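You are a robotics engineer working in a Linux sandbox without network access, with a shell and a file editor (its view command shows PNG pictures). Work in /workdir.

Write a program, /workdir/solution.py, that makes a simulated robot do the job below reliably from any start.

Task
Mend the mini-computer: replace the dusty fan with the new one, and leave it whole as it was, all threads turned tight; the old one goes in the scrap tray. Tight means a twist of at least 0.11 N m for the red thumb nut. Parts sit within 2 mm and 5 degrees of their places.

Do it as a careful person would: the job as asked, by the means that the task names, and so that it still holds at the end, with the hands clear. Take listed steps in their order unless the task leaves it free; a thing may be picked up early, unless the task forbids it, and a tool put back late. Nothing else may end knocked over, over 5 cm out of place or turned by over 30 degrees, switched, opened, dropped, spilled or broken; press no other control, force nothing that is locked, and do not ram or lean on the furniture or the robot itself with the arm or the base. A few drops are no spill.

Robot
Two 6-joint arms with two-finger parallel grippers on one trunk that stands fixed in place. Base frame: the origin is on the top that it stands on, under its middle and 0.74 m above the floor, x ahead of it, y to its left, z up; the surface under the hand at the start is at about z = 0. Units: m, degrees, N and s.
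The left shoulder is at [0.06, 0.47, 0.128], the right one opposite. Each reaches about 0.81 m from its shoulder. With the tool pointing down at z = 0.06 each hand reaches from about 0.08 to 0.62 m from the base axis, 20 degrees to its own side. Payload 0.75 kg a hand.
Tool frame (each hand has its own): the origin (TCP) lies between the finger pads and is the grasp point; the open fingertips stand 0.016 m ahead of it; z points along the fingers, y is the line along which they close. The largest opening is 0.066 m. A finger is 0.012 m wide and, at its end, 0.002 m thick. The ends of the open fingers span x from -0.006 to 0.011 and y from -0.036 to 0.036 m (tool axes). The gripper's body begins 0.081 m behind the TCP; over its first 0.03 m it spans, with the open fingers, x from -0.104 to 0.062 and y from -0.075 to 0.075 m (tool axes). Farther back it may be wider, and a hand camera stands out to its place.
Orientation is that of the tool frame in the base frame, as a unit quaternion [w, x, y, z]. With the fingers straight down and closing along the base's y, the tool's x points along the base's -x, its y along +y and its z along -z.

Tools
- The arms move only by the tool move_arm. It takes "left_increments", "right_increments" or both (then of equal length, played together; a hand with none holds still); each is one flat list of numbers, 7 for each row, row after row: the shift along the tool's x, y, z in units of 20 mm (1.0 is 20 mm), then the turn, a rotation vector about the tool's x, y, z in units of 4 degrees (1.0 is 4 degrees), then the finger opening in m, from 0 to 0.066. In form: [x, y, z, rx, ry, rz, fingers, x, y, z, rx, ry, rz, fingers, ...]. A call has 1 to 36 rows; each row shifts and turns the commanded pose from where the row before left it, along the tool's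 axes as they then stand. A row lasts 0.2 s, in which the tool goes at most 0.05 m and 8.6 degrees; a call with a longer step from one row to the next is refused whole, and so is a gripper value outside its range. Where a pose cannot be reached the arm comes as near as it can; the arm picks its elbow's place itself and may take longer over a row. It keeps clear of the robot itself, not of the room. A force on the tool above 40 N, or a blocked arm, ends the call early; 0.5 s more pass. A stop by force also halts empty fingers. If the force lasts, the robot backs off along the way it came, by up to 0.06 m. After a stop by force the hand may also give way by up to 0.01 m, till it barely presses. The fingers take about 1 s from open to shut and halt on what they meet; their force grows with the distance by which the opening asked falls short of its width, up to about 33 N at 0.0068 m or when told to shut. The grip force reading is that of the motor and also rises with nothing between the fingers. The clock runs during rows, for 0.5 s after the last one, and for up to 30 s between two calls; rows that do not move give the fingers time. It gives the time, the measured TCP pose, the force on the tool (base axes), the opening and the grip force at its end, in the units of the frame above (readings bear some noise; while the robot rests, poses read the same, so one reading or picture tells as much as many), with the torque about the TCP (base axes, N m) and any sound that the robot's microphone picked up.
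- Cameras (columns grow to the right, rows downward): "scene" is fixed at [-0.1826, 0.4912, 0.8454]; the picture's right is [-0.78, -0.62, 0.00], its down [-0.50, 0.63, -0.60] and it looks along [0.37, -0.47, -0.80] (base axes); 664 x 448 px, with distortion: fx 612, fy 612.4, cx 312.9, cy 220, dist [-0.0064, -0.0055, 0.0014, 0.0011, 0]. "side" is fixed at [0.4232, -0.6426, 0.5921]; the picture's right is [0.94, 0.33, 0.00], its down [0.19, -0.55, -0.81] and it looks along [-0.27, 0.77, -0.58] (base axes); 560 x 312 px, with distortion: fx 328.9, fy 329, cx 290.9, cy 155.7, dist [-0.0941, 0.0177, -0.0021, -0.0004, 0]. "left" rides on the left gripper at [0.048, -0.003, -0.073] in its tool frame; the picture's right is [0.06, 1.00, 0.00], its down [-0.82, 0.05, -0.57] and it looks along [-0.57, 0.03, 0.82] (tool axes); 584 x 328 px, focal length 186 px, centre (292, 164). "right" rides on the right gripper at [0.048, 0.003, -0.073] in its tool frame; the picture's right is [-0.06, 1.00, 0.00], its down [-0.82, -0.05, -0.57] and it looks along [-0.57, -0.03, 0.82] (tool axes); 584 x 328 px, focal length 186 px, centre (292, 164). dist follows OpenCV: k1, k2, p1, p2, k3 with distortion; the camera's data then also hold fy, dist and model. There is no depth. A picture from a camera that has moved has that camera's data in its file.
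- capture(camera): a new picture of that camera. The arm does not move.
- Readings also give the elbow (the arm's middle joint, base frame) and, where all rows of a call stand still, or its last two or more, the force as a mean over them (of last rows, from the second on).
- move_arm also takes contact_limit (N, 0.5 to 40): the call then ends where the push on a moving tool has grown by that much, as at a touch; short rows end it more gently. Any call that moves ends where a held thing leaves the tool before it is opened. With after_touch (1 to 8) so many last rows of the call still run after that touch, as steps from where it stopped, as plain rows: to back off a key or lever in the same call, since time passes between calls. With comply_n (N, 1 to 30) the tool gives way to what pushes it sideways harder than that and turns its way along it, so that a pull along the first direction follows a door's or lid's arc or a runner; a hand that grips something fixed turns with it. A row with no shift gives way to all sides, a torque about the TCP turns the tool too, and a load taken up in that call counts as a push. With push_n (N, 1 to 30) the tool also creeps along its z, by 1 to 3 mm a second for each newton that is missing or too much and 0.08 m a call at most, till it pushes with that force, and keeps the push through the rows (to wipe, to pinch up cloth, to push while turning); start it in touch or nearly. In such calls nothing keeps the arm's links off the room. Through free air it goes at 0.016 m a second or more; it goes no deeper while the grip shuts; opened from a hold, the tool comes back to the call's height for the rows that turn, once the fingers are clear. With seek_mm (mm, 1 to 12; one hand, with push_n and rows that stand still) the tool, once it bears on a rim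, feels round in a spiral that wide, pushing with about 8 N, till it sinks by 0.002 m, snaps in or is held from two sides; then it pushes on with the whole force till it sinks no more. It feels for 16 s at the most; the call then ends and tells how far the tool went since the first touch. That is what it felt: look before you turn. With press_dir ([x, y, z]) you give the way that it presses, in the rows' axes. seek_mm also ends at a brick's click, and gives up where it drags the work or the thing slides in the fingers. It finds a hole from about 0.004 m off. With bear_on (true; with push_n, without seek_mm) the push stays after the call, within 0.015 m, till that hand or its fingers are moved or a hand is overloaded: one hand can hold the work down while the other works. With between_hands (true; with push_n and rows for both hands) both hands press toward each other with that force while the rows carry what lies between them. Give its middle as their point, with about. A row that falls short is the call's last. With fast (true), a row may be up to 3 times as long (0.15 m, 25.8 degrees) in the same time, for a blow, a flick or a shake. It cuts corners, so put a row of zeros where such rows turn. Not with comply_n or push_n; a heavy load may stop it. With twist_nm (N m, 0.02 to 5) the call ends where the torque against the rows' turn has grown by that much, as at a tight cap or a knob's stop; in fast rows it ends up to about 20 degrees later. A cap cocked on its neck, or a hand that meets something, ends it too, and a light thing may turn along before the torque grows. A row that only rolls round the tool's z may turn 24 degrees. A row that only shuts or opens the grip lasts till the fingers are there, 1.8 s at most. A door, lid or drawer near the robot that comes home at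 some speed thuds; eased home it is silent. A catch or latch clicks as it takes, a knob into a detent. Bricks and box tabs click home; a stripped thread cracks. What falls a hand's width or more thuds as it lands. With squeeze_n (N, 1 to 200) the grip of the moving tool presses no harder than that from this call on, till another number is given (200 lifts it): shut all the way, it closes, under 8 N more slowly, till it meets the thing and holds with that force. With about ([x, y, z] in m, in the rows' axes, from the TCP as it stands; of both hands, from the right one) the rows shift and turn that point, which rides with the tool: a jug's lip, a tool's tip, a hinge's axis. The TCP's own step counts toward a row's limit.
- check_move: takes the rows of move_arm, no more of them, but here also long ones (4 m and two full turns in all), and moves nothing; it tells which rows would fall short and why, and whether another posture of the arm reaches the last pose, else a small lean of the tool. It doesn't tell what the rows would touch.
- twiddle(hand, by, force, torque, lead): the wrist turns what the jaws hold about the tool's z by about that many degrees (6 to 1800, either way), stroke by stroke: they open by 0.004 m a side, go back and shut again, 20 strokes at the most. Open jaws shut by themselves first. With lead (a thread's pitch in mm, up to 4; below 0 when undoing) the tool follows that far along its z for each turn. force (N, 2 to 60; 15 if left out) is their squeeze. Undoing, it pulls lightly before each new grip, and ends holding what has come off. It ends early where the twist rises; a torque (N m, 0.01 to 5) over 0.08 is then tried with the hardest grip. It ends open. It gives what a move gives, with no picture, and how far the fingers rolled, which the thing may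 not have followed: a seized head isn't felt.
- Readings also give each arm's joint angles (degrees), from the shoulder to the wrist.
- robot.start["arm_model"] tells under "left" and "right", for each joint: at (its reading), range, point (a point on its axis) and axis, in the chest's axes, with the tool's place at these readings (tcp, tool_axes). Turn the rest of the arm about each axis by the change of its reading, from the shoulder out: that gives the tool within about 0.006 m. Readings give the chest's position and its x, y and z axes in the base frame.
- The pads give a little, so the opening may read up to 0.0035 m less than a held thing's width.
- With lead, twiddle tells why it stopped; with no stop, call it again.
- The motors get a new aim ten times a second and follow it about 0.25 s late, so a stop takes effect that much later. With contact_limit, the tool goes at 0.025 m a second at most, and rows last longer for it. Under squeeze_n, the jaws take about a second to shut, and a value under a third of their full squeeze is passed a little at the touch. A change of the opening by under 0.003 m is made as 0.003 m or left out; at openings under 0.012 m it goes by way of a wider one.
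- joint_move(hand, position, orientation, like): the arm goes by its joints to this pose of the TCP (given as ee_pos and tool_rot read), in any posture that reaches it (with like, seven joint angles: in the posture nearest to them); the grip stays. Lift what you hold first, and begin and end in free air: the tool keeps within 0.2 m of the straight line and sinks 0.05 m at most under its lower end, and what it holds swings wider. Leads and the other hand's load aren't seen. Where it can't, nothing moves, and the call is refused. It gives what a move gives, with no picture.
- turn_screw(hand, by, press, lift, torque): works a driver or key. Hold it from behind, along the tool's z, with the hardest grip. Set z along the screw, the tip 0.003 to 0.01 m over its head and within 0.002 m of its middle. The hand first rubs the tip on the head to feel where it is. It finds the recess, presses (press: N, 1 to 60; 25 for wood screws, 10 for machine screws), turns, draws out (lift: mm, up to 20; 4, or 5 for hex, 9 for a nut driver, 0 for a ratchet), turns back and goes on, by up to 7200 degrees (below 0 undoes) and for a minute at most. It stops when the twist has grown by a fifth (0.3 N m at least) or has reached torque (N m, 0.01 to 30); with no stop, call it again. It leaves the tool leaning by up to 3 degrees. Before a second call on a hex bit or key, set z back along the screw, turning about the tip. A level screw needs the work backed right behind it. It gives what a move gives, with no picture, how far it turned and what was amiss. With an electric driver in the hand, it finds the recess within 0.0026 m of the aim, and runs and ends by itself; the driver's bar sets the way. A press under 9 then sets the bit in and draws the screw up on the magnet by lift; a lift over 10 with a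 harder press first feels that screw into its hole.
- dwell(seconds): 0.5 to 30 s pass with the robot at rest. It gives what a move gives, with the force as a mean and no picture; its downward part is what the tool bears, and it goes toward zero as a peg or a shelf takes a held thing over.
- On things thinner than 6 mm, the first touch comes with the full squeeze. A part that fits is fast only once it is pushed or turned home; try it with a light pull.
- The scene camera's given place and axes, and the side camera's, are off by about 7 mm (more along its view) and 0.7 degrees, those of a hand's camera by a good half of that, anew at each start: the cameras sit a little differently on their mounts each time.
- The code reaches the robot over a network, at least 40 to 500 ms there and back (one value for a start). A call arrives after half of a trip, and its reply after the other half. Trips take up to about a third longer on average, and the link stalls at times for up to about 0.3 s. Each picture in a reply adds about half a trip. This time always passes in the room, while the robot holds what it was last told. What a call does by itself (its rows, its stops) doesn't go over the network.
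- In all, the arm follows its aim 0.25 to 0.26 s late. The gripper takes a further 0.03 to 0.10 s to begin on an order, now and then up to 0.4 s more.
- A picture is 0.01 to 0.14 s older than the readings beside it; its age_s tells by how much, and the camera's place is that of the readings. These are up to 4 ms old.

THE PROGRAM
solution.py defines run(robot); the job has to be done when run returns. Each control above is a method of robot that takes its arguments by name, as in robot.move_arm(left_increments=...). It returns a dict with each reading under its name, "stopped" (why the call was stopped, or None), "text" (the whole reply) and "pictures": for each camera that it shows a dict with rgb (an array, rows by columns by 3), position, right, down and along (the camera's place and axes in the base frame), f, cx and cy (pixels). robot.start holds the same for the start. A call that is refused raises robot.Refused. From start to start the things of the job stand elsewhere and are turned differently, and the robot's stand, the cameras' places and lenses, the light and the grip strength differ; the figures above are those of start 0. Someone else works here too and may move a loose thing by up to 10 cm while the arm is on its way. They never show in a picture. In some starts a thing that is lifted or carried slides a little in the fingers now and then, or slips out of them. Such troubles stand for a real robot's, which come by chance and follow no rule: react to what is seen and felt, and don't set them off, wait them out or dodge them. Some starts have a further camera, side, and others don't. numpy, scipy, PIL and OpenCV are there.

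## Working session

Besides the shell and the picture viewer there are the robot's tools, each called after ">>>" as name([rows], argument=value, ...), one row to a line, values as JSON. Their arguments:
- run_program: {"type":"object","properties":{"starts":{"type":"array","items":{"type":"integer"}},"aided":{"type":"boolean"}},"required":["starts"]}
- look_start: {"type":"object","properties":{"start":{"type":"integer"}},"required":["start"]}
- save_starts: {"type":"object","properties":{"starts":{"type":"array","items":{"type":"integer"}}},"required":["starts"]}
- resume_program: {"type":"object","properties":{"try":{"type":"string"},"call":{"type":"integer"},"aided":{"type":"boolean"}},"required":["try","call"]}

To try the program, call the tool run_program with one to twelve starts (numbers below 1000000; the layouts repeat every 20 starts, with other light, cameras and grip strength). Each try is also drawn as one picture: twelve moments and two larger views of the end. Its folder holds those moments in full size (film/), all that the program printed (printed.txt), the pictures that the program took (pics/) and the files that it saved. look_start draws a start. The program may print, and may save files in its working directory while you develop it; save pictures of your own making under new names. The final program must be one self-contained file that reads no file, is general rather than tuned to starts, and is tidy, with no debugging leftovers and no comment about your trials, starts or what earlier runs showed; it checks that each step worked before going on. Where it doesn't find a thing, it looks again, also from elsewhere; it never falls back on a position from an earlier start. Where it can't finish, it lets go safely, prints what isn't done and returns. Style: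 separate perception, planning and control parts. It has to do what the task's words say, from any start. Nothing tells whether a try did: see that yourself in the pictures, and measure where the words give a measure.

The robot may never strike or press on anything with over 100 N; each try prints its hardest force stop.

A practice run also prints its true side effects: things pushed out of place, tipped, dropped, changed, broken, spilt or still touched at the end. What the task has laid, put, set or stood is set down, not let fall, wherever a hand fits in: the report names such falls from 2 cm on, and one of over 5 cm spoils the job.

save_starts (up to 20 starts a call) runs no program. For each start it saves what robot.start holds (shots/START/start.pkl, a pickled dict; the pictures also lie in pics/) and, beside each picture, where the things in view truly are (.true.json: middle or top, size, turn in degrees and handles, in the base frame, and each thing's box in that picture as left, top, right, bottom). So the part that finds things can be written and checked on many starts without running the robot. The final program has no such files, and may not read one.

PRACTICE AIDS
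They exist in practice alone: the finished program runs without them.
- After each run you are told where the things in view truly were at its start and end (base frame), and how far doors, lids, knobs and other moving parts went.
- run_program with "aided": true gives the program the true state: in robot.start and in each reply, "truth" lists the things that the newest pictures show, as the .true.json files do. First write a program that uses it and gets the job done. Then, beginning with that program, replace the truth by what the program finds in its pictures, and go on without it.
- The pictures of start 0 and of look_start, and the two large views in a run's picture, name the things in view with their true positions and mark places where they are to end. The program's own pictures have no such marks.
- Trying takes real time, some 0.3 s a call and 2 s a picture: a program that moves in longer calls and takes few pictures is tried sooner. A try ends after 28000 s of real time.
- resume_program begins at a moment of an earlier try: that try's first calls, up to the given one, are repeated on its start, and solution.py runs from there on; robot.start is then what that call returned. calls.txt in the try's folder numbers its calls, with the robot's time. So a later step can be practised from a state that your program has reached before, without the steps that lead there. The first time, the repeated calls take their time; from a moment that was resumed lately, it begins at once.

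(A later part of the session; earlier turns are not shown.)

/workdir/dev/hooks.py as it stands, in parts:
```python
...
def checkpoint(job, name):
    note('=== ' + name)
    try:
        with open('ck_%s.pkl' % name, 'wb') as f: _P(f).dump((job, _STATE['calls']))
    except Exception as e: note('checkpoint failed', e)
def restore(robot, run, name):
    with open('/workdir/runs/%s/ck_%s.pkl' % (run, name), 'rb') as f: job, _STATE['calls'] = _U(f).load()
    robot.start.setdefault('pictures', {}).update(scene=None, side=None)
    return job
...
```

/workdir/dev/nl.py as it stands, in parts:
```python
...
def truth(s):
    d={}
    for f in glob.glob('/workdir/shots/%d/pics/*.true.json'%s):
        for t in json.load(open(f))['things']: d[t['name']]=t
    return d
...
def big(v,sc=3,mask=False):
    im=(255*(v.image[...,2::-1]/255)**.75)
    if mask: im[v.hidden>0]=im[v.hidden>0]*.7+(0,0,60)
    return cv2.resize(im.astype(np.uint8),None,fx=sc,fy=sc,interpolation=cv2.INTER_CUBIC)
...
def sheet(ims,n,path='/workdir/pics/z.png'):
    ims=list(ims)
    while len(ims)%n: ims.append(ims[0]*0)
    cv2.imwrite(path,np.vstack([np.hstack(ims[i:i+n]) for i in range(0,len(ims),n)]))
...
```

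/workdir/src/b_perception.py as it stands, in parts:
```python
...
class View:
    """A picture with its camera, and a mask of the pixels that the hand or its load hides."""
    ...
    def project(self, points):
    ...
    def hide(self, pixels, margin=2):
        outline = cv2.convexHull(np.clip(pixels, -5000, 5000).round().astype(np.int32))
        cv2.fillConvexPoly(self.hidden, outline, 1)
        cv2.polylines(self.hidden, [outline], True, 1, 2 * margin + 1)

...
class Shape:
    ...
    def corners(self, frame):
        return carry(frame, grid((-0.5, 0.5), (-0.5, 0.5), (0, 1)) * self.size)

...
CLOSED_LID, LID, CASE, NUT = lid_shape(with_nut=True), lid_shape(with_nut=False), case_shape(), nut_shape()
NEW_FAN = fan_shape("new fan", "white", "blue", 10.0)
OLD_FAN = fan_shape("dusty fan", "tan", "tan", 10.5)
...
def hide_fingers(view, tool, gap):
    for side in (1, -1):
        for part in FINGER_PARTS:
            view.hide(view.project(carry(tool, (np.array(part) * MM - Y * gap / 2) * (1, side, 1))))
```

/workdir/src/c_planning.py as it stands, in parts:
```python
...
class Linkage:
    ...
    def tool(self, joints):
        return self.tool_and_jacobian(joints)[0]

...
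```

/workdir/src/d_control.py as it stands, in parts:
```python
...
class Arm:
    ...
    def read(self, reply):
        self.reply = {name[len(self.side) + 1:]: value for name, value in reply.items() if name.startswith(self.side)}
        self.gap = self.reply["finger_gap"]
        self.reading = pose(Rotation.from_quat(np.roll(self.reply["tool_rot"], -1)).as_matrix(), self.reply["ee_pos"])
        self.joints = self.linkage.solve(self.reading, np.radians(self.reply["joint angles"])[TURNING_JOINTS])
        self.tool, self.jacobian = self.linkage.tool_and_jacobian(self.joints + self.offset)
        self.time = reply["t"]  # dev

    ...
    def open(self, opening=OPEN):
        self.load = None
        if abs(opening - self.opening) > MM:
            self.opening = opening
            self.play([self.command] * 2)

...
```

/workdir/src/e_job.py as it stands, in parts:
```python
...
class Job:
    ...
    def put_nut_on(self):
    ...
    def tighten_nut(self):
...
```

```bash
cd /workdir && cat src/e_job.py; cat dev/hooks.py dev/build.py dev/nl.py
```

```text
# ---------------------------------------------------------------------------------------------------------------------
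# The job
# ---------------------------------------------------------------------------------------------------------------------

LOOSE, LEANING = Slack(15 * MM, (5, 5, 10)), Slack((15 * MM, 15 * MM, 10 * MM), (12, 12, 15))
STANDING, ON_TABLE = Slack((20 * MM, 20 * MM, MM), (1, 1, 20)), Slack((10 * MM, 10 * MM, 0.2 * MM), (0.2, 0.2, 10))
STROKE, PITCH = 320, 0.7 * MM


class Job:
    def __init__(self, robot):
        self.robot = robot
        self.arms = [Arm(robot, side) for side in ("left", "right")]
        self.out = list(self.arms)
        self.calibrated = []
        self.bench = Bench()
        self.where = {}
        self.fitted = {THE_NUT, THE_LID, THE_OLD_FAN}

    # Finding things

    def computer_look(self):
        """The shape that shows where the computer is in its present state, and its pose in the computer's frame."""
        if THE_LID in self.fitted:
            return CLOSED_LID if THE_NUT in self.fitted else LID, THE_LID.seat
        return CASE, np.eye(4)

    def fixed_views(self):
        cameras = [name for name in ("scene", "side") if name in self.robot.start["pictures"]]
        return [View(self.robot.capture(camera=name)["pictures"][name]) for name in cameras]

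    def more_views(self):
        """Pictures of the table, batch by batch: from the fixed cameras, then from the hands as they look round."""
        self.use(None)
        yield self.fixed_views()
        for x, y in ((0.25, 0.15), (0.12, 0.22)):
            for arm in self.arms:
                self.use(arm)
                for roll in (0, 120, -120):
                    arm.fly(arm.linkage.upright(level(x, y * arm.sign), 0.22, roll))
                    yield [arm.look()]

    def spot_in(self, views, shape):
        seen, seat = self.computer_look() if shape is CASE else (shape, np.eye(4))
        leans = shape in (NEW_FAN, OLD_FAN)
        frame = search(views, seen, 0.006 if leans else seat[2, 3], LEANING if leans else STANDING)
        note("spot", shape.name, frame)  # dev
        if frame is not None:
            self.where[shape] = frame if leans else levelled(frame, 0)

    def place_of(self, shape):
        """Where a thing was last seen; a lost one is looked for."""
        if shape not in self.where:
            for views in self.more_views():
                self.spot_in(views, shape)
                if shape in self.where:
                    break
            else:
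                raise Setback(f"the {shape.name} is nowhere to be seen")
        return self.where[shape]

    def pose_of(self, part):
        return self.place_of(CASE) @ part.seat if part in self.fitted else self.place_of(part.shape)

    def sight(self, arm, shape, slack, least):
        """A thing's pose in a new picture from a hand; if it does not show, its place is forgotten."""
        seen, seat = self.computer_look() if shape is CASE else (shape, np.eye(4))
        view = arm.look()
        self.bench.add(view)
        found = locate(view, seen, self.where.pop(shape) @ seat, slack, radius=0.13, enough=least + 0.15)
        note("see", seen.name, round(found.share, 2), found.count, found.frame, truth=view)  # dev
        if found.share < least:
            raise Setback(f"the {shape.name} is not where it was")
        self.where[shape] = found.frame @ inverse(seat)
        return self.where[shape]

    def see_computer(self, arm):
        self.where[CASE] = levelled(arm.learn_level(self.sight(arm, CASE, LOOSE, least=0.7)), 0)
        return self.where[CASE]

    def see(self, arm, part):
        if part in self.fitted:
            return self.see_computer(arm) @ part.seat
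        return self.sight(arm, part.shape, ON_TABLE if part is THE_NUT else LEANING, least=0.6)

    # Choosing hands, grips and spots

    def use(self, arm):
        """Take the other arms out of the way."""
        for other in self.out:
            if other is not arm:
                other.rise_to(0.15)
                other.fly(other.linkage.upright(level(0.25, 0.4 * other.sign), 0.22))
        self.out = [arm] if arm else []

    def comfort(self, arm, goal):
        """Rates a tool pose: well within reach, the gripper's body away from tall things, and the wrist unwound."""
        body = carry(goal, grid((-0.104, 0.062), (-0.06, 0.06), [-0.09]))
        clutter = max(0.0, self.bench.depth_in_clutter(body) - 0.06)
        roll = abs(math.degrees(arm.linkage.posture(goal)[ROLL]))
        ease = arm.linkage.ease(goal)
        return ease if ease < 5 else max(5.0, min(ease, 35) - 150 * clutter - 0.03 * roll)

    def best_pose(self, arm, part, grip, frame, in_case):
        """Of the equal poses of a part, the one that is best to grip, as (comfort, pose)."""
        poses = part.variants(frame)[::2 if in_case and part.shape.symmetry == 90 else 1]
        return max(((self.comfort(arm, place @ grip), place) for place in poses), key=lambda entry: entry[0])

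    def hand_for(self, part, goal=None, in_case=False):
        """The arm and grip that can take a part to its goal; if there is none, the other arm first passes it on."""
        options = [(arm, grip) for grip in part.grips for arm in self.arms]
        for _ in range(2):
            frame = self.pose_of(part)
            here = np.array([self.best_pose(arm, part, grip, frame, part in self.fitted)[0] for arm, grip in options])
            there = here if goal is None else np.array([self.best_pose(arm, part, grip, goal, in_case)[0]
                                                        for arm, grip in options])
            both = np.minimum(here, there)
            note("hand for", part.shape.name, here, there)  # dev
            if both.max() >= 5:
                liking = [6 * (arm in self.out) + 15 * (grip is part.grips[0]) for arm, grip in options]
                return options[np.where(both >= 5, both + liking, 0).argmax()]
            giver, grip = options[here.argmax()]
            if giver is options[there.argmax()][0]:
                return options[both.argmax()]
            self.pick_up(giver, part, grip)
            self.set_aside(giver, options[there.argmax()][0])
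        raise Setback(f"no hand can take the {part.shape.name} where it belongs")

    # Handling parts

    def call_on(self, arm):
        """Bring an arm into play; the first time it learns its own error from the computer."""
        if arm not in self.calibrated:
            case = self.place_of(CASE)
            back = unit((arm.linkage.pivots[0] - case[:3, 3]) * (1, 1, 0))
            views = (arm.linkage.upright(pose(None, case[:3, 3] + back * step), 0.15) for step in np.arange(0, 1, 0.02))
            self.use(arm)
            self.calibrated.append(arm)
            arm.fly(next(goal for goal in views if arm.linkage.ease(goal) > 10))
            self.see_computer(arm)
        self.use(arm)

    def pick_up(self, arm, part, grip):
        self.pose_of(part)
        self.call_on(arm)
        arm.open()
        arm.fly(raised(self.best_pose(arm, part, grip, self.pose_of(part), part in self.fitted)[1] @ grip, 0.10))
        frame = self.best_pose(arm, part, grip, self.see(arm, part), part in self.fitted)[1]
        for standoff in (0.05, 0.025):
            arm.fly(frame @ grip @ level(z=-standoff), NEAR)
            before, frame = frame, part.nearest_variant(self.see(arm, part), frame)
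        if apart(before, frame) > 6 * MM:
            raise Setback(f"the {part.shape.name} has moved")
        arm.open(part.opening)
        arm.go(frame @ grip, FINE, pace=0.006)
        arm.grasp(part, part.squeeze)
        self.take(arm, part, frame)

    def take(self, arm, part, frame):
        self.where[part.shape] = frame
        self.fitted.discard(part)
        arm.load = Load(part, inverse(arm.tool) @ frame)
        arm.lift(0.02)
        arm.rise_to(arm.clearance())
        arm.look()

    def fetch(self, part, goal=None, in_case=False):
        arm, grip = self.hand_for(part, goal, in_case)
        self.pick_up(arm, part, grip)
        return arm

    def let_go(self, arm):
        part, held = arm.load
        arm.relax()
        self.where[part.shape] = arm.tool @ held
        arm.open(min(Arm.OPEN, part.width + 0.014))
        arm.lift(0.03)
        arm.rise_to(arm.clearance())

    def set_down(self, arm, place):
        """Lower the load till the table or a tray bears it, and let go."""
        part = arm.load.part
        arm.fly(raised(place @ inverse(arm.load.frame), 0.045))
        arm.look()
        goal = place @ inverse(arm.load.frame)
        arm.go(raised(goal, 0.010), NEAR, pace=0.008)
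        arm.sink(goal[2, 3] - 0.012, lean=0.8)
        if arm.tool[2, 3] > goal[2, 3] + 0.007:
            raise Setback(f"something lies where the {part.shape.name} was to go")
        self.let_go(arm)
        self.where[part.shape] = levelled(self.where[part.shape], place[2, 3])

    def set_aside(self, arm, taker=None):
        """Put the load on the bare table, within the reach of the arm that is to take it up again."""
        part, held = arm.load
        footprints = [shape.corners(frame) for shape, frame in self.where.items() if shape is not part.shape]
        radius = max(np.linalg.norm(part.shape.size[:2]) / 2, 0.04)
        spot = self.bench.spot(radius, arm.tool, footprints, [each.linkage for each in {arm, taker or arm}])
        if spot is None:
            raise Setback(f"there is no room to put the {part.shape.name} down")
        roll = np.clip(arm.rolled(), -90, 90)
        self.set_down(arm, with_yaw(spot, yaw_of(arm.linkage.upright(spot, 0, roll) @ held)))

    def hover(self, arm, seat, look):
        """Bring the load to just above its pins or stud; `seat` is in the computer's frame."""
        part = arm.load.part
        arm.fly(raised(self.where[CASE] @ seat @ inverse(arm.load.frame), 0.045))
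        for height in (0.02, 0.005, None):
            self.see_computer(arm) if look else arm.look()
            if height:
                arm.fly(raised(self.where[CASE] @ seat @ inverse(arm.load.frame), part.entry + height), NEAR)

    def lower_into_place(self, arm, seat):
        """Thread the load onto its pins or stud from just above them, and lower it to its seat."""
        part, held = arm.load
        load = arm.tool @ held
        turn = turn_between(seat, load) if part.shape.symmetry else 0.0
        arm.aim(carry(load, part.guide), carry(raised(seat, part.entry), part.guide), turn)
        seated = arm.tool[2, 3] + seat[2, 3] - (arm.tool @ held)[2, 3]
        note("seated at", seated / MM)  # dev
        for radius in (1.5 * MM, 2.5 * MM, 3.5 * MM, None):
            if arm.sink(seated + max(part.entry - 4 * MM, 2 * MM)):
                break
            if radius is None:
                raise Setback(f"the {part.shape.name} did not go on")
            arm.stir(radius)
        for radius in (MM, 2 * MM, None):
            arm.sink(seated - 4 * MM, straight=True)
            if arm.tool[2, 3] < seated + 1.5 * MM or radius is None:
                break
            arm.stir(radius)
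        note("placed", inverse(self.where[CASE]) @ arm.tool @ held)  # dev

    # The thumb nut

    def reach_nut(self, roll):
        nut = self.pose_of(THE_NUT)
        arm = max(self.arms, key=lambda arm: min(arm.linkage.ease(arm.linkage.upright(nut, 0.02)), 40) + 6 * (arm in self.out))
        self.call_on(arm)
        arm.fly(arm.linkage.upright(self.pose_of(THE_NUT), 0.07))
        arm.roll(roll - arm.rolled())
        for height in (0.06, 0.042):
            arm.fly(arm.above(self.see(arm, THE_NUT), height), NEAR)
        return arm

    def grip_nut(self, arm, roll, height, squeeze):
        """Take hold of the nut on its stud, with the wrist rolled to an angle and on the stud's axis."""
        arm.open(THE_NUT.opening)
        arm.roll(roll - arm.rolled())
        nut = self.see_computer(arm) @ level(x=THE_NUT.seat[0, 3], z=height)
        arm.fly(arm.above(nut, THE_NUT.grips[0][2, 3]), FINE)
        arm.grasp(THE_NUT, squeeze)
        return nut

    def unscrew(self):
        arm = self.reach_nut(STROKE / 2)
        for stroke in range(14):
            nut = self.grip_nut(arm, STROKE / 2, min(0.050 + stroke * PITCH * STROKE / 360, 0.054), squeeze=15)
            held = inverse(arm.tool) @ nut
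            arm.roll(-STROKE)
            note("stroke", stroke, inverse(self.where[CASE]) @ arm.tool, arm.reply["moment"])  # dev
            if stroke >= 7:
                self.take(arm, THE_NUT, arm.tool @ held)
                return arm

    # The steps

    def survey(self):
        views = [View(picture) for name, picture in self.robot.start["pictures"].items() if name in ("scene", "side")]
        for shape in (CASE, NEW_FAN, SCRAP_TRAY):
            self.spot_in(views, shape)
        self.use(None)
        for view in views + self.fixed_views():
            self.bench.add(view)

    def lay_new_fan_ready(self):
        self.hand_for(THE_NEW_FAN, self.place_of(CASE) @ THE_NEW_FAN.seat, in_case=True)

    def take_nut_off(self):
        self.set_aside(self.unscrew() if THE_NUT in self.fitted else self.fetch(THE_NUT))

    def take_lid_off(self):
        self.set_aside(self.fetch(THE_LID))

    def scrap_old_fan(self):
        part = THE_OLD_FAN
        arm = self.fetch(part, self.place_of(SCRAP_TRAY))
        for height in (0.14, 0.09):
            place = self.best_pose(arm, part, part.grips[0], self.where[SCRAP_TRAY] @ level(z=height, yaw=90), True)[1]
            arm.fly(place @ part.grips[0])
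            self.where[SCRAP_TRAY] = levelled(self.sight(arm, SCRAP_TRAY, STANDING, least=0.6), 0)
        self.set_down(arm, part.nearest_variant(raised(self.where[SCRAP_TRAY], 0.003), place))
        note("in tray", inverse(self.where[SCRAP_TRAY]) @ self.see(arm, part))  # dev

    def fit_new_fan(self):
        part = THE_NEW_FAN
        arm = self.fetch(part, self.place_of(CASE) @ part.seat, in_case=True)
        seat = inverse(self.where[CASE]) @ self.best_pose(arm, part, part.grips[0], self.where[CASE] @ part.seat, True)[1]
        self.hover(arm, seat, look=True)
        self.lower_into_place(arm, self.where[CASE] @ seat)
        self.let_go(arm)
        case = self.see_computer(arm)
        note("fan sits", inverse(case) @ self.see(arm, part))  # dev
        self.fitted.add(part)

    def put_lid_on(self):
        part = THE_LID
        arm, grip = self.hand_for(part, self.place_of(CASE) @ part.seat)
        self.call_on(arm)
        for height in (0.05, 0.025, 0.015):
            arm.fly(raised(self.where[CASE] @ part.seat @ grip, height), NEAR)
            self.see_computer(arm)
        self.pick_up(arm, part, grip)
        self.hover(arm, part.seat, look=False)
        self.lower_into_place(arm, self.where[CASE] @ part.seat)
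        self.let_go(arm)
        note("lid sits", inverse(self.where[CASE]) @ self.see(arm, part))  # dev
        self.fitted.add(part)

    def put_nut_on(self):
        part = THE_NUT
        arm = self.fetch(part, self.place_of(CASE) @ part.seat)
        arm.fly(arm.linkage.upright(self.where[CASE] @ part.seat, 0.05))
        arm.roll(-STROKE / 2 - arm.rolled())
        seat = with_yaw(part.seat, turn_between(arm.tool @ arm.load.frame, self.where[CASE]))
        self.hover(arm, seat, look=True)
        self.lower_into_place(arm, self.where[CASE] @ seat)

    def tighten_nut(self):
        arm = self.out[0]
        arm.relax()
        arm.roll(STROKE)
        arm.load = None
        self.fitted.add(THE_NUT)
        for stroke in range(1, 5):
            self.grip_nut(arm, -STROKE / 2, 0.054 - stroke * PITCH * STROKE / 360, squeeze=6)
            arm.roll(STROKE)
            note("stroke", stroke, inverse(self.where[CASE]) @ arm.tool, arm.reply["moment"], math.degrees((arm.command - arm.joints)[ROLL]))  # dev

    def withdraw(self):
        checkpoint(self, "withdraw")  # dev

    def recover(self):
        """Get to a safe state with empty hands, from which any step can start anew."""
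        for arm in self.out:
            if arm.load and arm.holds(arm.load.part):
                arm.lift(0.02)
                self.set_aside(arm)
            elif arm.load:
                self.where[arm.load.part.shape] = levelled(arm.tool @ arm.load.frame, 0.012)
            arm.relax()
            arm.open()
            arm.rise_to(0.14)

    def steps(self):
        return [self.survey, self.lay_new_fan_ready, self.take_nut_off, self.take_lid_off, self.scrap_old_fan,
                self.fit_new_fan, self.put_lid_on, self.put_nut_on, self.tighten_nut, self.withdraw]

    def attempt(self, step):
        for count in range(5):
            try:
                if count:
                    self.recover()
                step()
                return True
            except Setback as setback:
                note("SETBACK", setback)  # dev
                checkpoint(self, f"setback{_STATE['calls']}")  # dev
                print(f"{step.__name__}: {setback}")
        return False


def run(robot):
    job = Job(robot)
    for step in job.steps():
        checkpoint(job, step.__name__)  # dev
        if not job.attempt(step):
            return


import pickle, traceback, time as _time
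np.set_printoptions(precision=2, suppress=True, linewidth=220)
_OUT = open('out.txt', 'w'); _VIEWS = []; _STATE = dict(calls=0, t=0.0, truth=[])
def _show(a):
    if isinstance(a, np.ndarray) and a.shape == (4, 4):
        R = a @ np.diag([-1.0, 1, -1, 1]) if a[2, 2] < 0 else a
        tilt = np.degrees(np.cross(Z, R[:3, 2]))[:2]
        return '<%.1f %.1f %.1f y%.1f t%.1f,%.1f>' % (*a[:3, 3] / MM, yaw_of(R), *tilt)
    if isinstance(a, np.ndarray) and a.shape == (6,) and abs(a).max() < 0.5 and _STATE.get('err'):
        return str(np.r_[a[:3] / MM, np.degrees(a[3:])])
    if isinstance(a, (float, np.floating)): return '%.2f' % a
    return str(a)
def note(*a, lead=None, truth=None):
    _STATE['err'] = any(isinstance(x, str) and x == 'err' for x in a)
    s = ' '.join(_show(x) for x in a)
    if lead is not None: s = lead.side[0] + ' ' + s + ' cj %s' % np.degrees(lead.command - lead.joints)
    if truth is not None: s += ' v%d' % (len(_VIEWS) - 1)
    print('%d %.0f %s' % (_STATE['calls'], _STATE['t'], s), file=_OUT, flush=True)
def brief(r): return ' | '.join(l for l in r['text'].split('\n') if not l.startswith(('left_', 'right_', 'chest', 'truth')))[:400]
def keep(arm, view):
    _VIEWS.append(dict(picture=_STATE['picture'], camera=view.camera, tool=arm.tool.copy(), gap=arm.gap, mount=arm.mount, side=arm.side, call=_STATE['calls'],
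                       joints=arm.joints.copy(), offset=arm.offset.copy(), load=arm.load and (arm.load.part.shape.name, arm.load.frame), truth=_STATE['truth']))
class Counting:
    def __init__(s, robot): s._robot = robot; s.start = robot.start; s.Refused = robot.Refused
    def __getattr__(s, name):
        def call(**kw):
            _STATE['calls'] += 1
            r = getattr(s._robot, name)(**kw)
            if 't' in r: _STATE['t'] = r['t']
            if name == 'capture': _STATE['picture'] = r['pictures'][kw['camera']]; _STATE['truth'] = r.get('truth', [])
            return r
        return call
_NAMED = lambda: {k: v for k, v in globals().items() if isinstance(v, (Shape, Part))}
class _P(pickle.Pickler):
    def persistent_id(s, o):
        if isinstance(o, Counting): return 'robot'
        if isinstance(o, (Shape, Part)): return next(k for k, v in _NAMED().items() if v is o)
        if isinstance(o, type) and o.__name__ in globals() and globals()[o.__name__] is o and o.__module__ == __name__: return o.__name__
class _U(pickle.Unpickler):
    def persistent_load(s, k): return _STATE['robot'] if k == 'robot' else globals()[k]
def checkpoint(job, name):
    note('=== ' + name)
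    try:
        with open('ck_%s.pkl' % name, 'wb') as f: _P(f).dump((job, _STATE['calls']))
    except Exception as e: note('checkpoint failed', e)
def restore(robot, run, name):
    with open('/workdir/runs/%s/ck_%s.pkl' % (run, name), 'rb') as f: job, _STATE['calls'] = _U(f).load()
    robot.start.setdefault('pictures', {}).update(scene=None, side=None)
    return job
_run = run
def run(robot):
    robot = _STATE['robot'] = Counting(robot); t0 = _time.time()
    try: (experiment if 'experiment' in globals() else _run)(robot)
    except Exception: note(traceback.format_exc()); print(traceback.format_exc()[-300:])
    finally:
        note('end; real', _time.time() - t0); pickle.dump(_VIEWS, open('views.pkl', 'wb'))
"""build.py final | dev [experiment.py]"""
import sys,glob,re
src=''.join(open(f).read().rstrip('\n')+'\n\n\n' for f in sorted(glob.glob('/workdir/src/*.py'))).rstrip('\n')+'\n'
if sys.argv[1]=='final': src=''.join(l for l in src.splitlines(True) if not l.rstrip().endswith('# dev'))
else: src+=open('/workdir/dev/hooks.py').read()+''.join(open(f).read() for f in sys.argv[2:])
compile(src,'solution.py','exec'); open('/workdir/solution.py','w').write(src); print(len(src.splitlines()),'lines')
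import pickle,json,glob,sys,time
exec(open('/workdir/src/a_geometry.py').read()+open('/workdir/src/b_perception.py').read()+open('/workdir/src/c_planning.py').read())
np.set_printoptions(precision=2, suppress=True, linewidth=200)
def truth(s):
    d={}
    for f in glob.glob('/workdir/shots/%d/pics/*.true.json'%s):
        for t in json.load(open(f))['things']: d[t['name']]=t
    return d
def start(s): return pickle.load(open('/workdir/shots/%d/start.pkl'%s,'rb'))
def q2R(q): return Rotation.from_quat([q[1], q[2], q[3], q[0]]).as_matrix()
def oldviews(run):
    out=[]
    for l in pickle.load(open('/workdir/runs/%s/log.pkl'%run,'rb')):
        if l[0]=='capture' and 'view' in l[3]:
            v=View(l[3]['pictures'][l[1]]); d=l[3]['view']; v.camera=d['T']; v.tool=d['tool']; v.gap=d['gap']; v.mount=d['mount']; hide_fingers(v,v.tool,v.gap); v.truth={t['name']:t for t in l[3].get('truth',[])}; out.append(v)
    return out
def big(v,sc=3,mask=False):
    im=(255*(v.image[...,2::-1]/255)**.75)
    if mask: im[v.hidden>0]=im[v.hidden>0]*.7+(0,0,60)
    return cv2.resize(im.astype(np.uint8),None,fx=sc,fy=sc,interpolation=cv2.INTER_CUBIC)
def draw(v,shape,T,im=None,sc=3):
    if im is None: im=big(v,sc)
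    E=visible_edges(v,shape,T); px,n=edge_pixels(v,E,T); t,f=nearest_steps(v,px,n,E.weights,1.5); good=f&(abs(((t-px)*n).sum(1))<.8); sh=v.shows(px)
    for u,g,s in zip((px+.5)*sc-.5,good,sh):
        if abs(u).max()<5000 and s: cv2.circle(im,tuple(np.round(u*8).astype(int)),9,(0,255,0) if g else (255,0,255),-1,cv2.LINE_AA,3)
    return im
def crop(im,v,P,r,size,sc=3):
    c=np.round(v.project(np.array(P,float))*sc).astype(int).clip(0,np.array(im.shape[1::-1])); r=int(r*sc)
    return cv2.resize(cv2.copyMakeBorder(im,r,r,r,r,0)[c[1]:c[1]+2*r,c[0]:c[0]+2*r],(size,size),interpolation=cv2.INTER_AREA)
def sheet(ims,n,path='/workdir/pics/z.png'):
    ims=list(ims)
    while len(ims)%n: ims.append(ims[0]*0)
    cv2.imwrite(path,np.vstack([np.hstack(ims[i:i+n]) for i in range(0,len(ims),n)]))
def label(im,t): cv2.putText(im,t,(3,13),0,.45,(0,255,255),1,cv2.LINE_AA); return im
def fmt(T): return 'none' if T is None else '%s %s'%(T[:3,3]*1000,np.degrees(rotation_vector(T)))
```

View /workdir/start0/pics/000_scene.png

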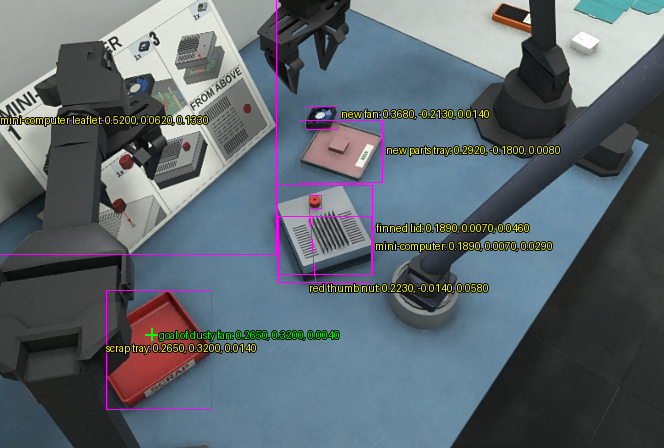

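```bash
cd /workdir && ls runs/017_start3 runs/017_start4; grep -n "===\|SETBACK" runs/017_start*/out.txt | cut -c1-150; sed -n '/=== fit_new_fan/,/=== put_lid_on/p' runs/017_start4/out.txt | cut -c1-190
```

```text
runs/017_start3:
calls.txt
ck_fit_new_fan.pkl
ck_lay_new_fan_ready.pkl
ck_put_lid_on.pkl
ck_scrap_old_fan.pkl
ck_setback196.pkl
ck_setback198.pkl
ck_setback200.pkl
ck_setback201.pkl
ck_setback202.pkl
ck_survey.pkl
ck_take_lid_off.pkl
ck_take_nut_off.pkl
film
film.png
out.txt
pics
printed.txt
solution.py
views.pkl

runs/017_start4:
calls.txt
ck_fit_new_fan.pkl
ck_lay_new_fan_ready.pkl
ck_put_lid_on.pkl
ck_put_nut_on.pkl
ck_scrap_old_fan.pkl
ck_setback138.pkl
ck_setback305.pkl
ck_setback318.pkl
ck_setback332.pkl
ck_setback350.pkl
ck_setback366.pkl
ck_survey.pkl
ck_take_lid_off.pkl
ck_take_nut_off.pkl
film
film.png
out.txt
pics
printed.txt
solution.py
views.pkl
runs/017_start1/out.txt:1:2 2 === survey
runs/017_start1/out.txt:7:6 12 === lay_new_fan_ready
runs/017_start1/out.txt:9:6 12 === take_nut_off
runs/017_start1/out.txt:63:89 156 === take_lid_off
runs/017_start1/out.txt:86:124 210 === scrap_old_fan
runs/017_start1/out.txt:121:163 274 === fit_new_fan
runs/017_start1/out.txt:140:188 313 SETBACK the computer is not where it was
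runs/017_start1/out.txt:141:188 313 === setback188
runs/017_start1/out.txt:175:235 388 SETBACK the computer is not where it was
runs/017_start1/out.txt:176:235 388 === setback235
runs/017_start1/out.txt:209:278 457 SETBACK the computer is not where it was
runs/017_start1/out.txt:210:278 457 === setback278
runs/017_start1/out.txt:242:319 523 SETBACK the computer is not where it was
runs/017_start1/out.txt:243:319 523 === setback319
runs/017_start1/out.txt:279:364 596 SETBACK the computer is not where it was
runs/017_start1/out.txt:280:364 596 === setback364
runs/017_start2/out.txt:1:2 2 === survey
runs/017_start2/out.txt:7:6 10 === lay_new_fan_ready
runs/017_start2/out.txt:34:32 55 === take_nut_off
runs/017_start2/out.txt:84:113 198 === take_lid_off
runs/017_start2/out.txt:107:140 244 === scrap_old_fan
runs/017_start2/out.txt:137:169 290 === fit_new_fan
runs/017_start2/out.txt:154:194 328 SETBACK the computer is not where it was
runs/017_start2/out.txt:155:194 328 === setback194
runs/017_start2/out.txt:181:228 383 SETBACK the left arm stopped short: out of reach
runs/017_start2/out.txt:182:228 383 === setback228
runs/017_start2/out.txt:192:238 397 SETBACK the left arm stopped short: out of reach
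runs/017_start2/out.txt:193:238 397 === setback238
runs/017_start2/out.txt:203:248 409 SETBACK the left arm stopped short: out of reach
runs/017_start2/out.txt:204:248 409 === setback248
runs/017_start2/out.txt:215:259 422 SETBACK the left arm stopped short: out of reach
runs/017_start2/out.txt:216:259 422 === setback259
runs/017_start3/out.txt:1:2 2 === survey
runs/017_start3/out.txt:7:6 12 === lay_new_fan_ready
runs/017_start3/out.txt:9:6 12 === take_nut_off
runs/017_start3/out.txt:63:97 175 === take_lid_off
runs/017_start3/out.txt:86:125 220 === scrap_old_fan
runs/017_start3/out.txt:116:154 265 === fit_new_fan
runs/017_start3/out.txt:164:196 345 === put_lid_on
runs/017_start3/out.txt:166:196 345 SETBACK the right arm cannot reach there
runs/017_start3/out.txt:167:196 345 === setback196
runs/017_start3/out.txt:168:198 347 SETBACK the right arm cannot reach there
runs/017_start3/out.txt:169:198 347 === setback198
runs/017_start3/out.txt:172:200 350 SETBACK the right arm cannot reach there
runs/017_start3/out.txt:173:200 350 === setback200
runs/017_start3/out.txt:175:201 351 SETBACK the right arm cannot reach there
runs/017_start3/out.txt:176:201 351 === setback201
runs/017_start3/out.txt:178:202 352 SETBACK the right arm cannot reach there
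runs/017_start3/out.txt:179:202 352 === setback202
runs/017_start4/out.txt:1:2 2 === survey
runs/017_start4/out.txt:7:6 13 === lay_new_fan_ready
runs/017_start4/out.txt:9:6 13 === take_nut_off
runs/017_start4/out.txt:60:96 171 === take_lid_off
runs/017_start4/out.txt:88:133 234 === scrap_old_fan
runs/017_start4/out.txt:94:138 245 SETBACK the computer is not where it was
runs/017_start4/out.txt:95:138 245 === setback138
runs/017_start4/out.txt:153:211 368 === fit_new_fan
runs/017_start4/out.txt:196:259 456 === put_lid_on
runs/017_start4/out.txt:238:300 529 === put_nut_on
runs/017_start4/out.txt:244:305 536 SETBACK the thumb nut is not where it was
runs/017_start4/out.txt:245:305 536 === setback305
runs/017_start4/out.txt:256:318 558 SETBACK the thumb nut is not where it was
runs/017_start4/out.txt:257:318 558 === setback318
runs/017_start4/out.txt:268:332 581 SETBACK the thumb nut is not where it was
runs/017_start4/out.txt:269:332 581 === setback332
runs/017_start4/out.txt:280:350 610 SETBACK the thumb nut is not where it was
runs/017_start4/out.txt:281:350 610 === setback350
runs/017_start4/out.txt:292:366 636 SETBACK the thumb nut is not where it was
runs/017_start4/out.txt:293:366 636 === setback366
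211 368 === fit_new_fan
211 368 hand for new fan [-90.     6.43] [-90.  33.]
212 371 l go 1 [264.21 287.94 150.  ] err [0.42 0.37 2.09 0.26 0.14 0.03] cj [-0.05 -1.94 -0.7   0.07  0.76  0.44]
213 373 l go 1 [250. 400. 220.] err [ 1.93  1.18 -4.47  0.14  0.47 -0.19] cj [-0.6  -1.35 -0.25 -0.12  0.2  -0.3 ]
215 377 r go 1 [ 203.25 -262.09  132.4 ] err [ 0.61 -0.94 -3.01 -0.78 -0.15  0.74] cj [ 0.01  0.32 -0.19 -0.37 -0.2  -0.07]
216 377 see new fan 0.70 51 <188.4 -277.0 10.6 y11.4 t16.0,-13.4> v33
217 386 r go 1 [ 172.03 -296.53  102.  ] err [ 0.42 -0.48 -1.18 -0.24  0.15  0.04] cj [-0.29 -0.31 -0.16  0.01 -0.26 -0.49]
221 392 r go 4 [ 172.03 -296.53   75.77] err [0.61 0.19 1.35 0.15 0.12 0.51] cj [-0.5   0.15 -0.35  0.2  -0.68 -0.91]
222 392 see new fan 0.93 137 <192.5 -281.6 8.4 y9.6 t2.9,-16.4> v34
224 396 r go 2 [ 179.65 -283.91   51.46] err [-0.36 -0.67  0.99  0.44 -0.13  0.27] cj [-0.23  0.05 -0.42 -0.17  0.39 -0.39]
225 396 see new fan 0.94 127 <193.3 -281.5 8.4 y9.6 t3.9,-17.9> v35
231 406 r go 5 [ 187.02 -282.84   27.34] err [-0.3  -1.06 -0.11 -0.59  0.35 -0.24] cj [-0.31  0.24 -0.86  0.17  0.43 -1.12]
233 409 shut 49.30 15.60 [ 187.01 -281.88   27.35]
234 412 r go 1 [ 187.01 -281.88   47.35] err [ 0.7   1.95  2.22  1.08  0.05 -0.79] cj [-0.67 -0.78 -0.96  0.    0.11 -0.58]
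235 414 r go 1 [ 186.3  -283.83   98.  ] err [ 0.66 -0.27  1.16  0.2  -0.12 -0.2 ] cj [-0.51  0.53 -1.25 -0.05  0.32 -0.41]
236 414 held new fan 0.88 99 <-1.2 -0.1 20.1 y0.2 t0.3,-0.3>
237 422 r go 1 [296.97 -83.69  98.  ] err [-0.57  0.18  2.96  0.2  -0.24 -0.01] cj [-0.03  0.01 -1.23  0.08  0.39 -0.26]
238 423 r go 1 [296.97 -83.69  88.1 ] err [ 0.39  2.67  1.27  0.2  -0.23 -0.24] cj [ 0.03  0.01 -0.25  0.01 -0.18  0.03]
239 423 held new fan 0.83 94 <-1.2 -0.1 20.1 y0.1 t0.3,-0.3>
239 423 see computer 0.86 61 <304.7 -97.2 -0.7 y-54.1 t0.0,-1.2> v37
240 425 r go 1 [293.89 -85.04  75.1 ] err [ 0.79  0.36  0.01 -0.61 -0.04 -0.05] cj [ 0.07 -0.03 -0.25 -0.3  -0.23 -0.18]
241 425 held new fan 0.78 88 <-1.2 -0.1 20.1 y0.0 t0.3,-0.2>
241 425 see computer 0.87 62 <302.4 -97.0 -0.7 y-54.6 t-0.1,-0.6> v38
242 427 r go 1 [292.81 -84.72  60.11] err [-0.29  0.5  -0.73 -0.21  0.19 -0.5 ] cj [ 0.11  0.29 -0.55 -0.23  0.08  0.33]
243 427 held new fan 0.71 80 <-1.3 -0.1 20.2 y0.1 t0.3,-0.4>
243 427 see computer 0.77 51 <302.1 -97.1 -0.7 y-54.7 t0.1,0.2> v39
243 427 r aim 0 miss [1.05 1.11 0.  ] turn -0.44 cj [ 0.11  0.29 -0.55 -0.23  0.08  0.33]
244 433 r aim 1 miss [ 1.43 -0.2   0.  ] turn -0.12 cj [-0.08  0.01 -0.67 -0.07  0.25 -0.05]
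245 438 r aim 2 miss [ 0.   -0.11  0.  ] turn 0.09 cj [-0.09 -0.06 -0.75 -0.08  0.37 -0.15]
245 438 seated at 43.23
246 440 sink [293.57 -85.19  56.06] to 51.23 lean -0.02 [0.4, -0.1, 4.2]
247 441 sink [293.98 -85.3   52.95] to 51.23 lean 0.16 [1.3, -0.3, 4.0]
248 442 sink [294.09 -85.48  50.56] to 51.23 lean 0.00 [-2.3, -3.6, 3.9]
249 444 sink [294.3  -85.15  44.78] to 39.23 lean 0.00 [-4.1, -6.5, 2.1]
250 445 sink [294.31 -85.25  43.38] to 39.23 lean 0.41 [-0.3, 0.1, 7.4]
251 446 sink [294.3  -85.27  43.17] to 39.23 lean 0.84 [-3.0, -6.2, 9.3]
252 447 sink [294.3  -85.26  43.08] to 39.23 lean 1.33 [-6.4, -9.9, 14.3]
252 447 placed <-15.4 0.0 22.8 y180.0 t-0.7,-0.8>
256 454 r go 2 [295.01 -85.55  73.08] err [-1.61  0.7  -0.16  0.02 -0.19  0.05] cj [-0.11 -2.31 -0.35 -0.09 -0.13 -0.11]
257 456 r go 1 [296.62 -86.25 102.  ] err [-0.68 -0.46 -2.16 -0.09  0.25 -0.13] cj [-0.15 -2.2  -0.8   0.09 -0.01 -0.06]
258 456 see computer 0.89 104 <301.6 -96.8 0.2 y-54.6 t-0.2,0.9> v40
259 456 see new fan 0.79 107 <294.0 -83.9 22.9 y125.8 t0.4,0.2> v41
259 456 fan sits <-15.5 -0.5 22.9 y-179.7 t0.1,0.4>
259 456 === put_lid_on
```

```bash
cd /workdir && cat dev/x1.py; sed -n '/=== take_nut_off/,/=== take_lid_off/p' runs/017_start3/out.txt | cut -c1-190; cat > dev/x2.py <<'E'
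def experiment(robot):
    job = restore(robot, '017_start3', 'take_lid_off')
    job.put_nut_on()
    checkpoint(job, 'tighten_nut')
    job.tighten_nut()
    checkpoint(job, 'final')
E
python3 dev/build.py dev dev/x2.py
```

```text
def experiment(robot):
    st=pickle.load(open('/workdir/shots/1/start.pkl','rb'))
    robot.start.update({k:v for k,v in st.items() if k not in robot.start or k=='arm_model'})
    job=restore(robot,'014_start1','take_lid_off'); a=job.arms[1]
    a.read(robot.dwell(seconds=0.5)); a.opening=0.06; a.resync()
    frame=level(.2024,-.0372,.027,-100.9)
    a.shut(20); a.load=Load(THE_LID,inverse(a.tool)@frame)
    a.go(raised(a.tool, 0.02), ROUGH._replace(height=4 * MM), pace=0.004); note(a.tool,a.gap/MM,a.reply['finger_force']); a.look()
    a.rise_to(CLEARANCE); note(a.tool,a.gap/MM,a.reply['finger_force']); a.look()
    for k in range(6):
        a.go(level(-0.012,-0.035)@a.tool); note(a.tool,a.gap/MM,a.reply['finger_force']); a.look()
6 12 === take_nut_off
7 17 l go 1 [131.54  86.53 150.  ] err [-0.06 -1.27  1.5  -0.4  -0.12  0.1 ] cj [ 0.16 -0.1  -0.76 -0.14  0.05 -0.31]
8 17 mount 0.92 <52.8 -3.2 -76.3 y86.4 t-2.2,-33.0>
8 17 see lid 1.00 295 <127.2 80.1 29.9 y-93.4 t-0.2,2.2> v0
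9 19 l go 1 [136.52  40.84 124.  ] err [-0.17 -0.67  0.52 -0.13  0.15  0.09] cj [ 0.12 -0.07 -0.9   0.23 -0.05  0.21]
11 21 see lid 1.00 198 <140.5 79.5 27.3 y-93.9 t-0.3,-0.2> v1
12 23 l go 1 [137.17  40.52 114.  ] err [ 0.39 -0.9   0.29  0.23  0.2   0.08] cj [ 0.14 -0.31 -0.11 -0.2  -0.06  0.31]
13 23 see lid 1.00 186 <140.1 80.6 26.8 y-93.9 t-0.2,-0.1> v2
14 25 l go 1 [137.13  41.33  96.  ] err [-1.51  0.3  -0.11 -0.06 -0.19  0.19] cj [-0.04 -0.22  0.14  0.04 -0.25  0.21]
17 27 see lid 1.00 181 <139.4 81.3 27.0 y-93.9 t-0.1,-0.1> v3
21 33 l go 4 [136.43  41.58  71.5 ] err [-0.41  0.05 -0.05 -0.14  0.03 -0.28] cj [ 0.15 -0.32  0.14  0.26  0.1   0.32]
23 36 shut 19.30 12.70 [136.14  41.73  71.45]
24 40 stroke 0 <40.2 -0.3 71.9 y174.2 t-0.1,0.1> [-0.07, -0.22, -0.09]
27 45 see lid 0.99 140 <139.0 81.8 26.9 y-93.9 t0.1,0.0> v4
29 48 shut 19.10 16.10 [135.98  41.8   71.58]
30 51 stroke 1 <39.7 -0.1 71.9 y174.0 t-0.1,0.2> [0.37, -0.06, -0.07]
33 57 see lid 0.99 143 <139.1 81.4 27.0 y-93.9 t-0.0,-0.1> v5
34 59 l go 1 [136.28  41.52  72.74] err [ 0.38  0.02  0.3  -0.37  0.19  0.09] cj [ 0.06 -0.59 -0.66 -0.41  0.07  0.52]
36 62 shut 19.10 16.20 [136.3   41.2   72.26]
37 66 stroke 2 <40.2 -0.3 72.4 y174.3 t0.3,0.4> [0.4, -0.02, -0.11]
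40 71 see lid 0.99 141 <138.9 81.4 27.0 y-93.9 t0.0,0.1> v6
42 74 shut 18.90 15.90 [136.32  41.3   72.03]
43 78 stroke 3 <40.1 -0.1 72.2 y173.9 t0.3,0.4> [0.35, 0.06, -0.06]
46 83 see lid 0.99 142 <139.0 81.3 27.0 y-93.9 t-0.0,0.0> v7
52 92 l go 5 [136.25  41.48  73.99] err [ 0.17  1.08 -1.43 -0.3  -0.34 -0.18] cj [ 0.04 -1.72  0.21  0.01 -0.31  0.3 ]
54 95 shut 19.30 12.40 [136.78  40.99  75.45]
55 99 stroke 4 <40.6 0.2 75.9 y174.0 t-0.3,0.4> [-0.08, -0.06, -0.04]
58 104 see lid 0.99 142 <139.1 81.3 27.1 y-93.9 t-0.0,0.0> v8
61 109 l go 3 [136.36  41.44  74.61] err [ 0.17  0.1   0.13 -0.49  0.04  0.01] cj [-0.02 -0.93  0.05  0.44 -0.14 -0.31]
63 112 shut 18.70 12.60 [136.29  41.44  74.39]
64 116 stroke 5 <40.1 -0.1 74.8 y174.5 t-0.1,0.5> [0.15, 0.01, -0.07]
67 121 see lid 0.99 145 <139.1 81.2 26.9 y-94.0 t0.0,0.1> v9
69 124 shut 19.30 13.20 [136.58  41.08  74.96]
70 128 stroke 6 <40.5 -0.2 75.0 y173.9 t-0.2,0.2> [-0.03, -0.04, -0.06]
73 132 see lid 0.99 145 <139.2 81.3 27.2 y-93.9 t0.1,-0.1> v10
74 134 l go 1 [136.34  41.29  75.5 ] err [-0.01  0.5   0.81 -0.26 -0.09  0.06] cj [ 0.04 -0.92 -0.24 -0.16  0.08  0.23]
76 137 shut 19.10 15.90 [136.15  40.78  74.69]
77 141 stroke 7 <40.3 -0.5 74.6 y174.2 t-0.1,0.1> [0.29, -0.01, -0.04]
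79 145 l go 2 [135.84  40.98  94.59] err [ 1.39  1.22 -1.29 -0.48 -0.64  0.27] cj [ 0.03 -2.21 -0.62 -0.02  0.07  0.08]
80 145 held thumb nut 0.84 36 <-0.1 0.0 20.7 y-145.3 t-0.1,0.2>
81 149 l go 1 [139.83 -65.01  98.  ] err [-0.44 -0.25  2.83 -0.25  0.1   0.02] cj [ 0.14 -0.39 -0.76 -0.03  0.2   0.09]
82 152 l go 1 [139.83 -65.01  65.67] err [ 0.88 -2.1  -0.01  0.11 -0.01  0.11] cj [ 0.09 -0.46  0.15 -0.05 -0.47  0.3 ]
83 152 held thumb nut 0.86 38 <-0.3 0.1 20.7 y-145.3 t-0.1,0.2>
84 154 l go 1 [139.67 -65.14  30.67] err [ 0.69  0.03  0.88  0.12 -0.02 -0.05] cj [-0.13 -0.33 -0.13 -0.07 -0.13  0.2 ]
85 156 sink [138.77 -62.31  22.59] to 8.67 lean 0.00 [-2.6, 16.6, -1.0]
86 157 sink [138.76 -63.2   21.79] to 8.67 lean 0.35 [-0.1, 0.5, 3.4]
87 158 sink [139.06 -63.29  20.69] to 8.67 lean 0.58 [-1.6, 11.9, 5.1]
88 159 sink [139.08 -63.4   20.59] to 8.67 lean 0.00 [-3.7, 15.6, 7.5]
89 160 sink [139.06 -63.38  18.29] to 8.67 lean 0.47 [1.5, -5.6, 12.3]
90 162 sink [139.16 -63.27  16.39] to 8.67 lean 0.00 [-2.2, 13.2, 9.9]
91 163 sink [139.16 -63.27  16.39] to 8.67 lean 0.43 [-2.4, 10.9, 13.0]
92 164 sink [139.16 -63.37  16.29] to 8.67 lean 0.82 [-1.8, 5.0, 17.6]
96 172 l go 2 [139.26 -62.97  46.59] err [-0.27  0.62 -0.17 -0.35  0.01 -0.06] cj [ 0.01 -2.7  -0.91  0.07  0.23 -0.02]
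97 175 l go 1 [139.53 -63.59 102.  ] err [-0.05 -0.19 -1.22 -0.04 -0.12 -0.16] cj [-0.08 -2.84 -0.7  -0.04 -0.05 -0.13]
97 175 === take_lid_off
1396 lines
```

>>> resume_program(try="017_start3", call=97, aided=true)

```text
start 3: the program ran to its end; ended at 211 s after 22 calls; force stops 0; side effects: pc nut is still touched; picture: runs/018_start3/film.png
truly, at the start (base frame, m): mini-computer middle [0.133, 0.079, 0.029], turned -93.0 degrees; new fan middle [0.29, -0.259, 0.015], turned 89.0 degrees; finned lid middle [0.133, 0.079, 0.046], turned -93.0 degrees; red thumb nut middle [0.131, 0.039, 0.058], turned -93.0 degrees; scrap top [0.197, 0.283, 0.004], turned -90.0 degrees; mini-computer leaflet middle [0.425, 0.005, 0.133], turned -90.0 degrees; new parts tray middle [0.244, -0.23, 0.008], turned -96.0 degrees; scrap tray middle [0.197, 0.283, 0.014], turned -90.0 degrees
truly, at the end (base frame, m): mini-computer middle [0.133, 0.079, 0.029], turned -93.0 degrees; new fan middle [0.29, -0.259, 0.015], turned 89.0 degrees; finned lid middle [0.133, 0.079, 0.046], turned -93.0 degrees; red thumb nut middle [0.131, 0.038, 0.108], turned 15.0 degrees; scrap top [0.197, 0.283, 0.004], turned -90.0 degrees; scrap tray middle [0.197, 0.283, 0.014], turned -90.0 degrees; new parts tray middle [0.244, -0.23, 0.008], turned -96.0 degrees; mini-computer leaflet middle [0.425, 0.005, 0.133], turned -90.0 degrees; mended phone middle [0.118, -0.75, 0.008], turned -84.0 degrees
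.learn_level(self.sight(arm, CASE, LOOSE, least=0.7)), 0)
                                                ~~~~~~~~~~^^^^^^^^^^^^^^^^^^^^^^^^^^^^^
  File "solution.py", line 1027, in sight
    raise Setback(f"the {shape.name} is not where it was")
<run_path>.Setback: the computer is not where it was
```

```bash
cd /workdir; cat runs/018_start3/out.txt | cut -c1-190 | head -50; cat >> dev/nl.py <<'E'
def views(run):
    out=[]
    for d in pickle.load(open('/workdir/runs/%s/views.pkl'%run,'rb')):
        v=View(d['picture']); v.camera=d['camera']; v.d=d; v.tool=d['tool']; v.gap=d['gap']; v.mount=d['mount']; hide_fingers(v,v.tool,v.gap)
        v.truth={t['name']:t for t in d['truth']}; v.load=d['load']
        if v.load:
            sh={s.name:s for s in (LID,NUT,NEW_FAN,OLD_FAN)}[v.load[0]]; v.hide(v.project(sh.corners(v.tool@v.load[1])))
        out.append(v)
    return out
E
cat > dev/t21.py <<'E'
exec(open('/workdir/dev/nl.py').read())
V=views('018_start3'); W=views('017_start1'); U=views('017_start2')
sheet([big(v,1.3,True) for v in (V[-2],V[-1],W[31],U[36])],2)
print(V[-1].truth.keys(), list(V[-1].truth.values())[0])
E
python3 dev/t21.py
```

```text
97 0 hand for thumb nut [34.86 34.55] [34.58 34.86]
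100 182 l go 2 [139.51 -62.72 121.5 ] err [-1.1   1.13  1.9  -0.69 -0.25  0.16] cj [ 0.03 -0.38 -1.19 -0.03  0.31  0.02]
101 182 see thumb nut 0.91 48 <140.1 -63.0 0.0 y156.7 t-0.0,-0.0> v0
103 186 l go 2 [140.05 -62.96  71.52] err [ 0.68 -1.12  2.15 -0.33  0.06  0.07] cj [ 0.04 -2.89 -0.58  0.08 -0.09  0.17]
104 186 see thumb nut 0.85 46 <139.9 -63.3 0.0 y160.1 t-0.0,-0.0> v1
106 190 l go 2 [139.92 -63.28  46.55] err [-0.03  0.37 -0.41  0.4  -0.01  0.05] cj [-0.17 -2.62 -0.48  0.04  0.12  0.26]
107 190 see thumb nut 0.83 45 <139.4 -63.2 0.1 y157.6 t-0.0,-0.0> v2
110 196 l go 2 [139.35 -63.17  21.56] err [ 0.14 -0.39  1.35  0.06  0.11 -0.31] cj [-0.   -0.26 -0.45  0.14  0.13  0.04]
112 199 shut 19.10 17.90 [139.12 -64.19  22.87]
113 201 l go 1 [139.12 -64.19  42.87] err [-0.57  1.05  1.12 -1.14 -0.03  0.01] cj [-0.05 -0.25 -1.21  0.05  0.51  0.01]
114 204 l go 1 [139.69 -65.25  98.  ] err [-0.28 -0.28 -0.01 -0.05 -0.14 -0.21] cj [-0.09 -2.63 -1.2  -0.    0.43 -0.03]
115 204 held thumb nut 0.84 36 <1.0 0.1 22.8 y0.3 t-0.1,0.3>
116 206 l go 1 [136.34  41.29 104.  ] err [-0.66  0.62 -3.94  0.26 -0.04  0.14] cj [ 0.02 -2.38 -0.05 -0.   -0.27  0.31]
118 210 l go 1 [136.53  42.2  121.8 ] err [-0.39  1.24 -0.62  0.03 -0.25 -0.03] cj [-0.   -1.9  -1.42 -0.13  0.79  0.33]
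119 210 held thumb nut 0.77 33 <1.0 -0.1 22.8 y0.3 t-0.2,0.3>
119 210 see lid 0.50 61 <139.4 81.1 26.9 y-93.9 t-0.2,-0.3> v4
119 210 Traceback (most recent call last):
  File "solution.py", line 1387, in run
    try: (experiment if 'experiment' in globals() else _run)(robot)
         ~~~~~~~~~~~~~~~~~~~~~~~~~~~~~~~~~~~~~~~~~~~~~~~~~~~^^^^^^^
  File "solution.py", line 1393, in experiment
    job.put_nut_on()
    ~~~~~~~~~~~~~~^^
  File "solution.py", line 1280, in put_nut_on
    self.hover(arm, seat, look=True)
    ~~~~~~~~~~^^^^^^^^^^^^^^^^^^^^^^
  File "solution.py", line 1163, in hover
    self.see_computer(arm) if look else arm.look()
    ~~~~~~~~~~~~~~~~~^^^^^
  File "solution.py", line 1032, in see_computer
    self.where[CASE] = levelled(arm.learn_level(self.sight(arm, CASE, LOOSE, least=0.7)), 0)
                                                ~~~~~~~~~~^^^^^^^^^^^^^^^^^^^^^^^^^^^^^
  File "solution.py", line 1027, in sight
    raise Setback(f"the {shape.name} is not where it was")
<run_path>.Setback: the computer is not where it was

119 210 end; real 32.32
dict_keys(['mini-computer', 'new fan', 'finned lid', 'red thumb nut', 'scrap', 'scrap tray', 'new parts tray', 'mini-computer leaflet', 'mended phone']) {'name': 'mini-computer', 'centre': [0.133, 0.079, 0.029], 'size': [0.13, 0.116, 0.058], 'yaw': -93.0, 'tilt': 0, 'foot_top_z': [0.0, 0.058]}
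```

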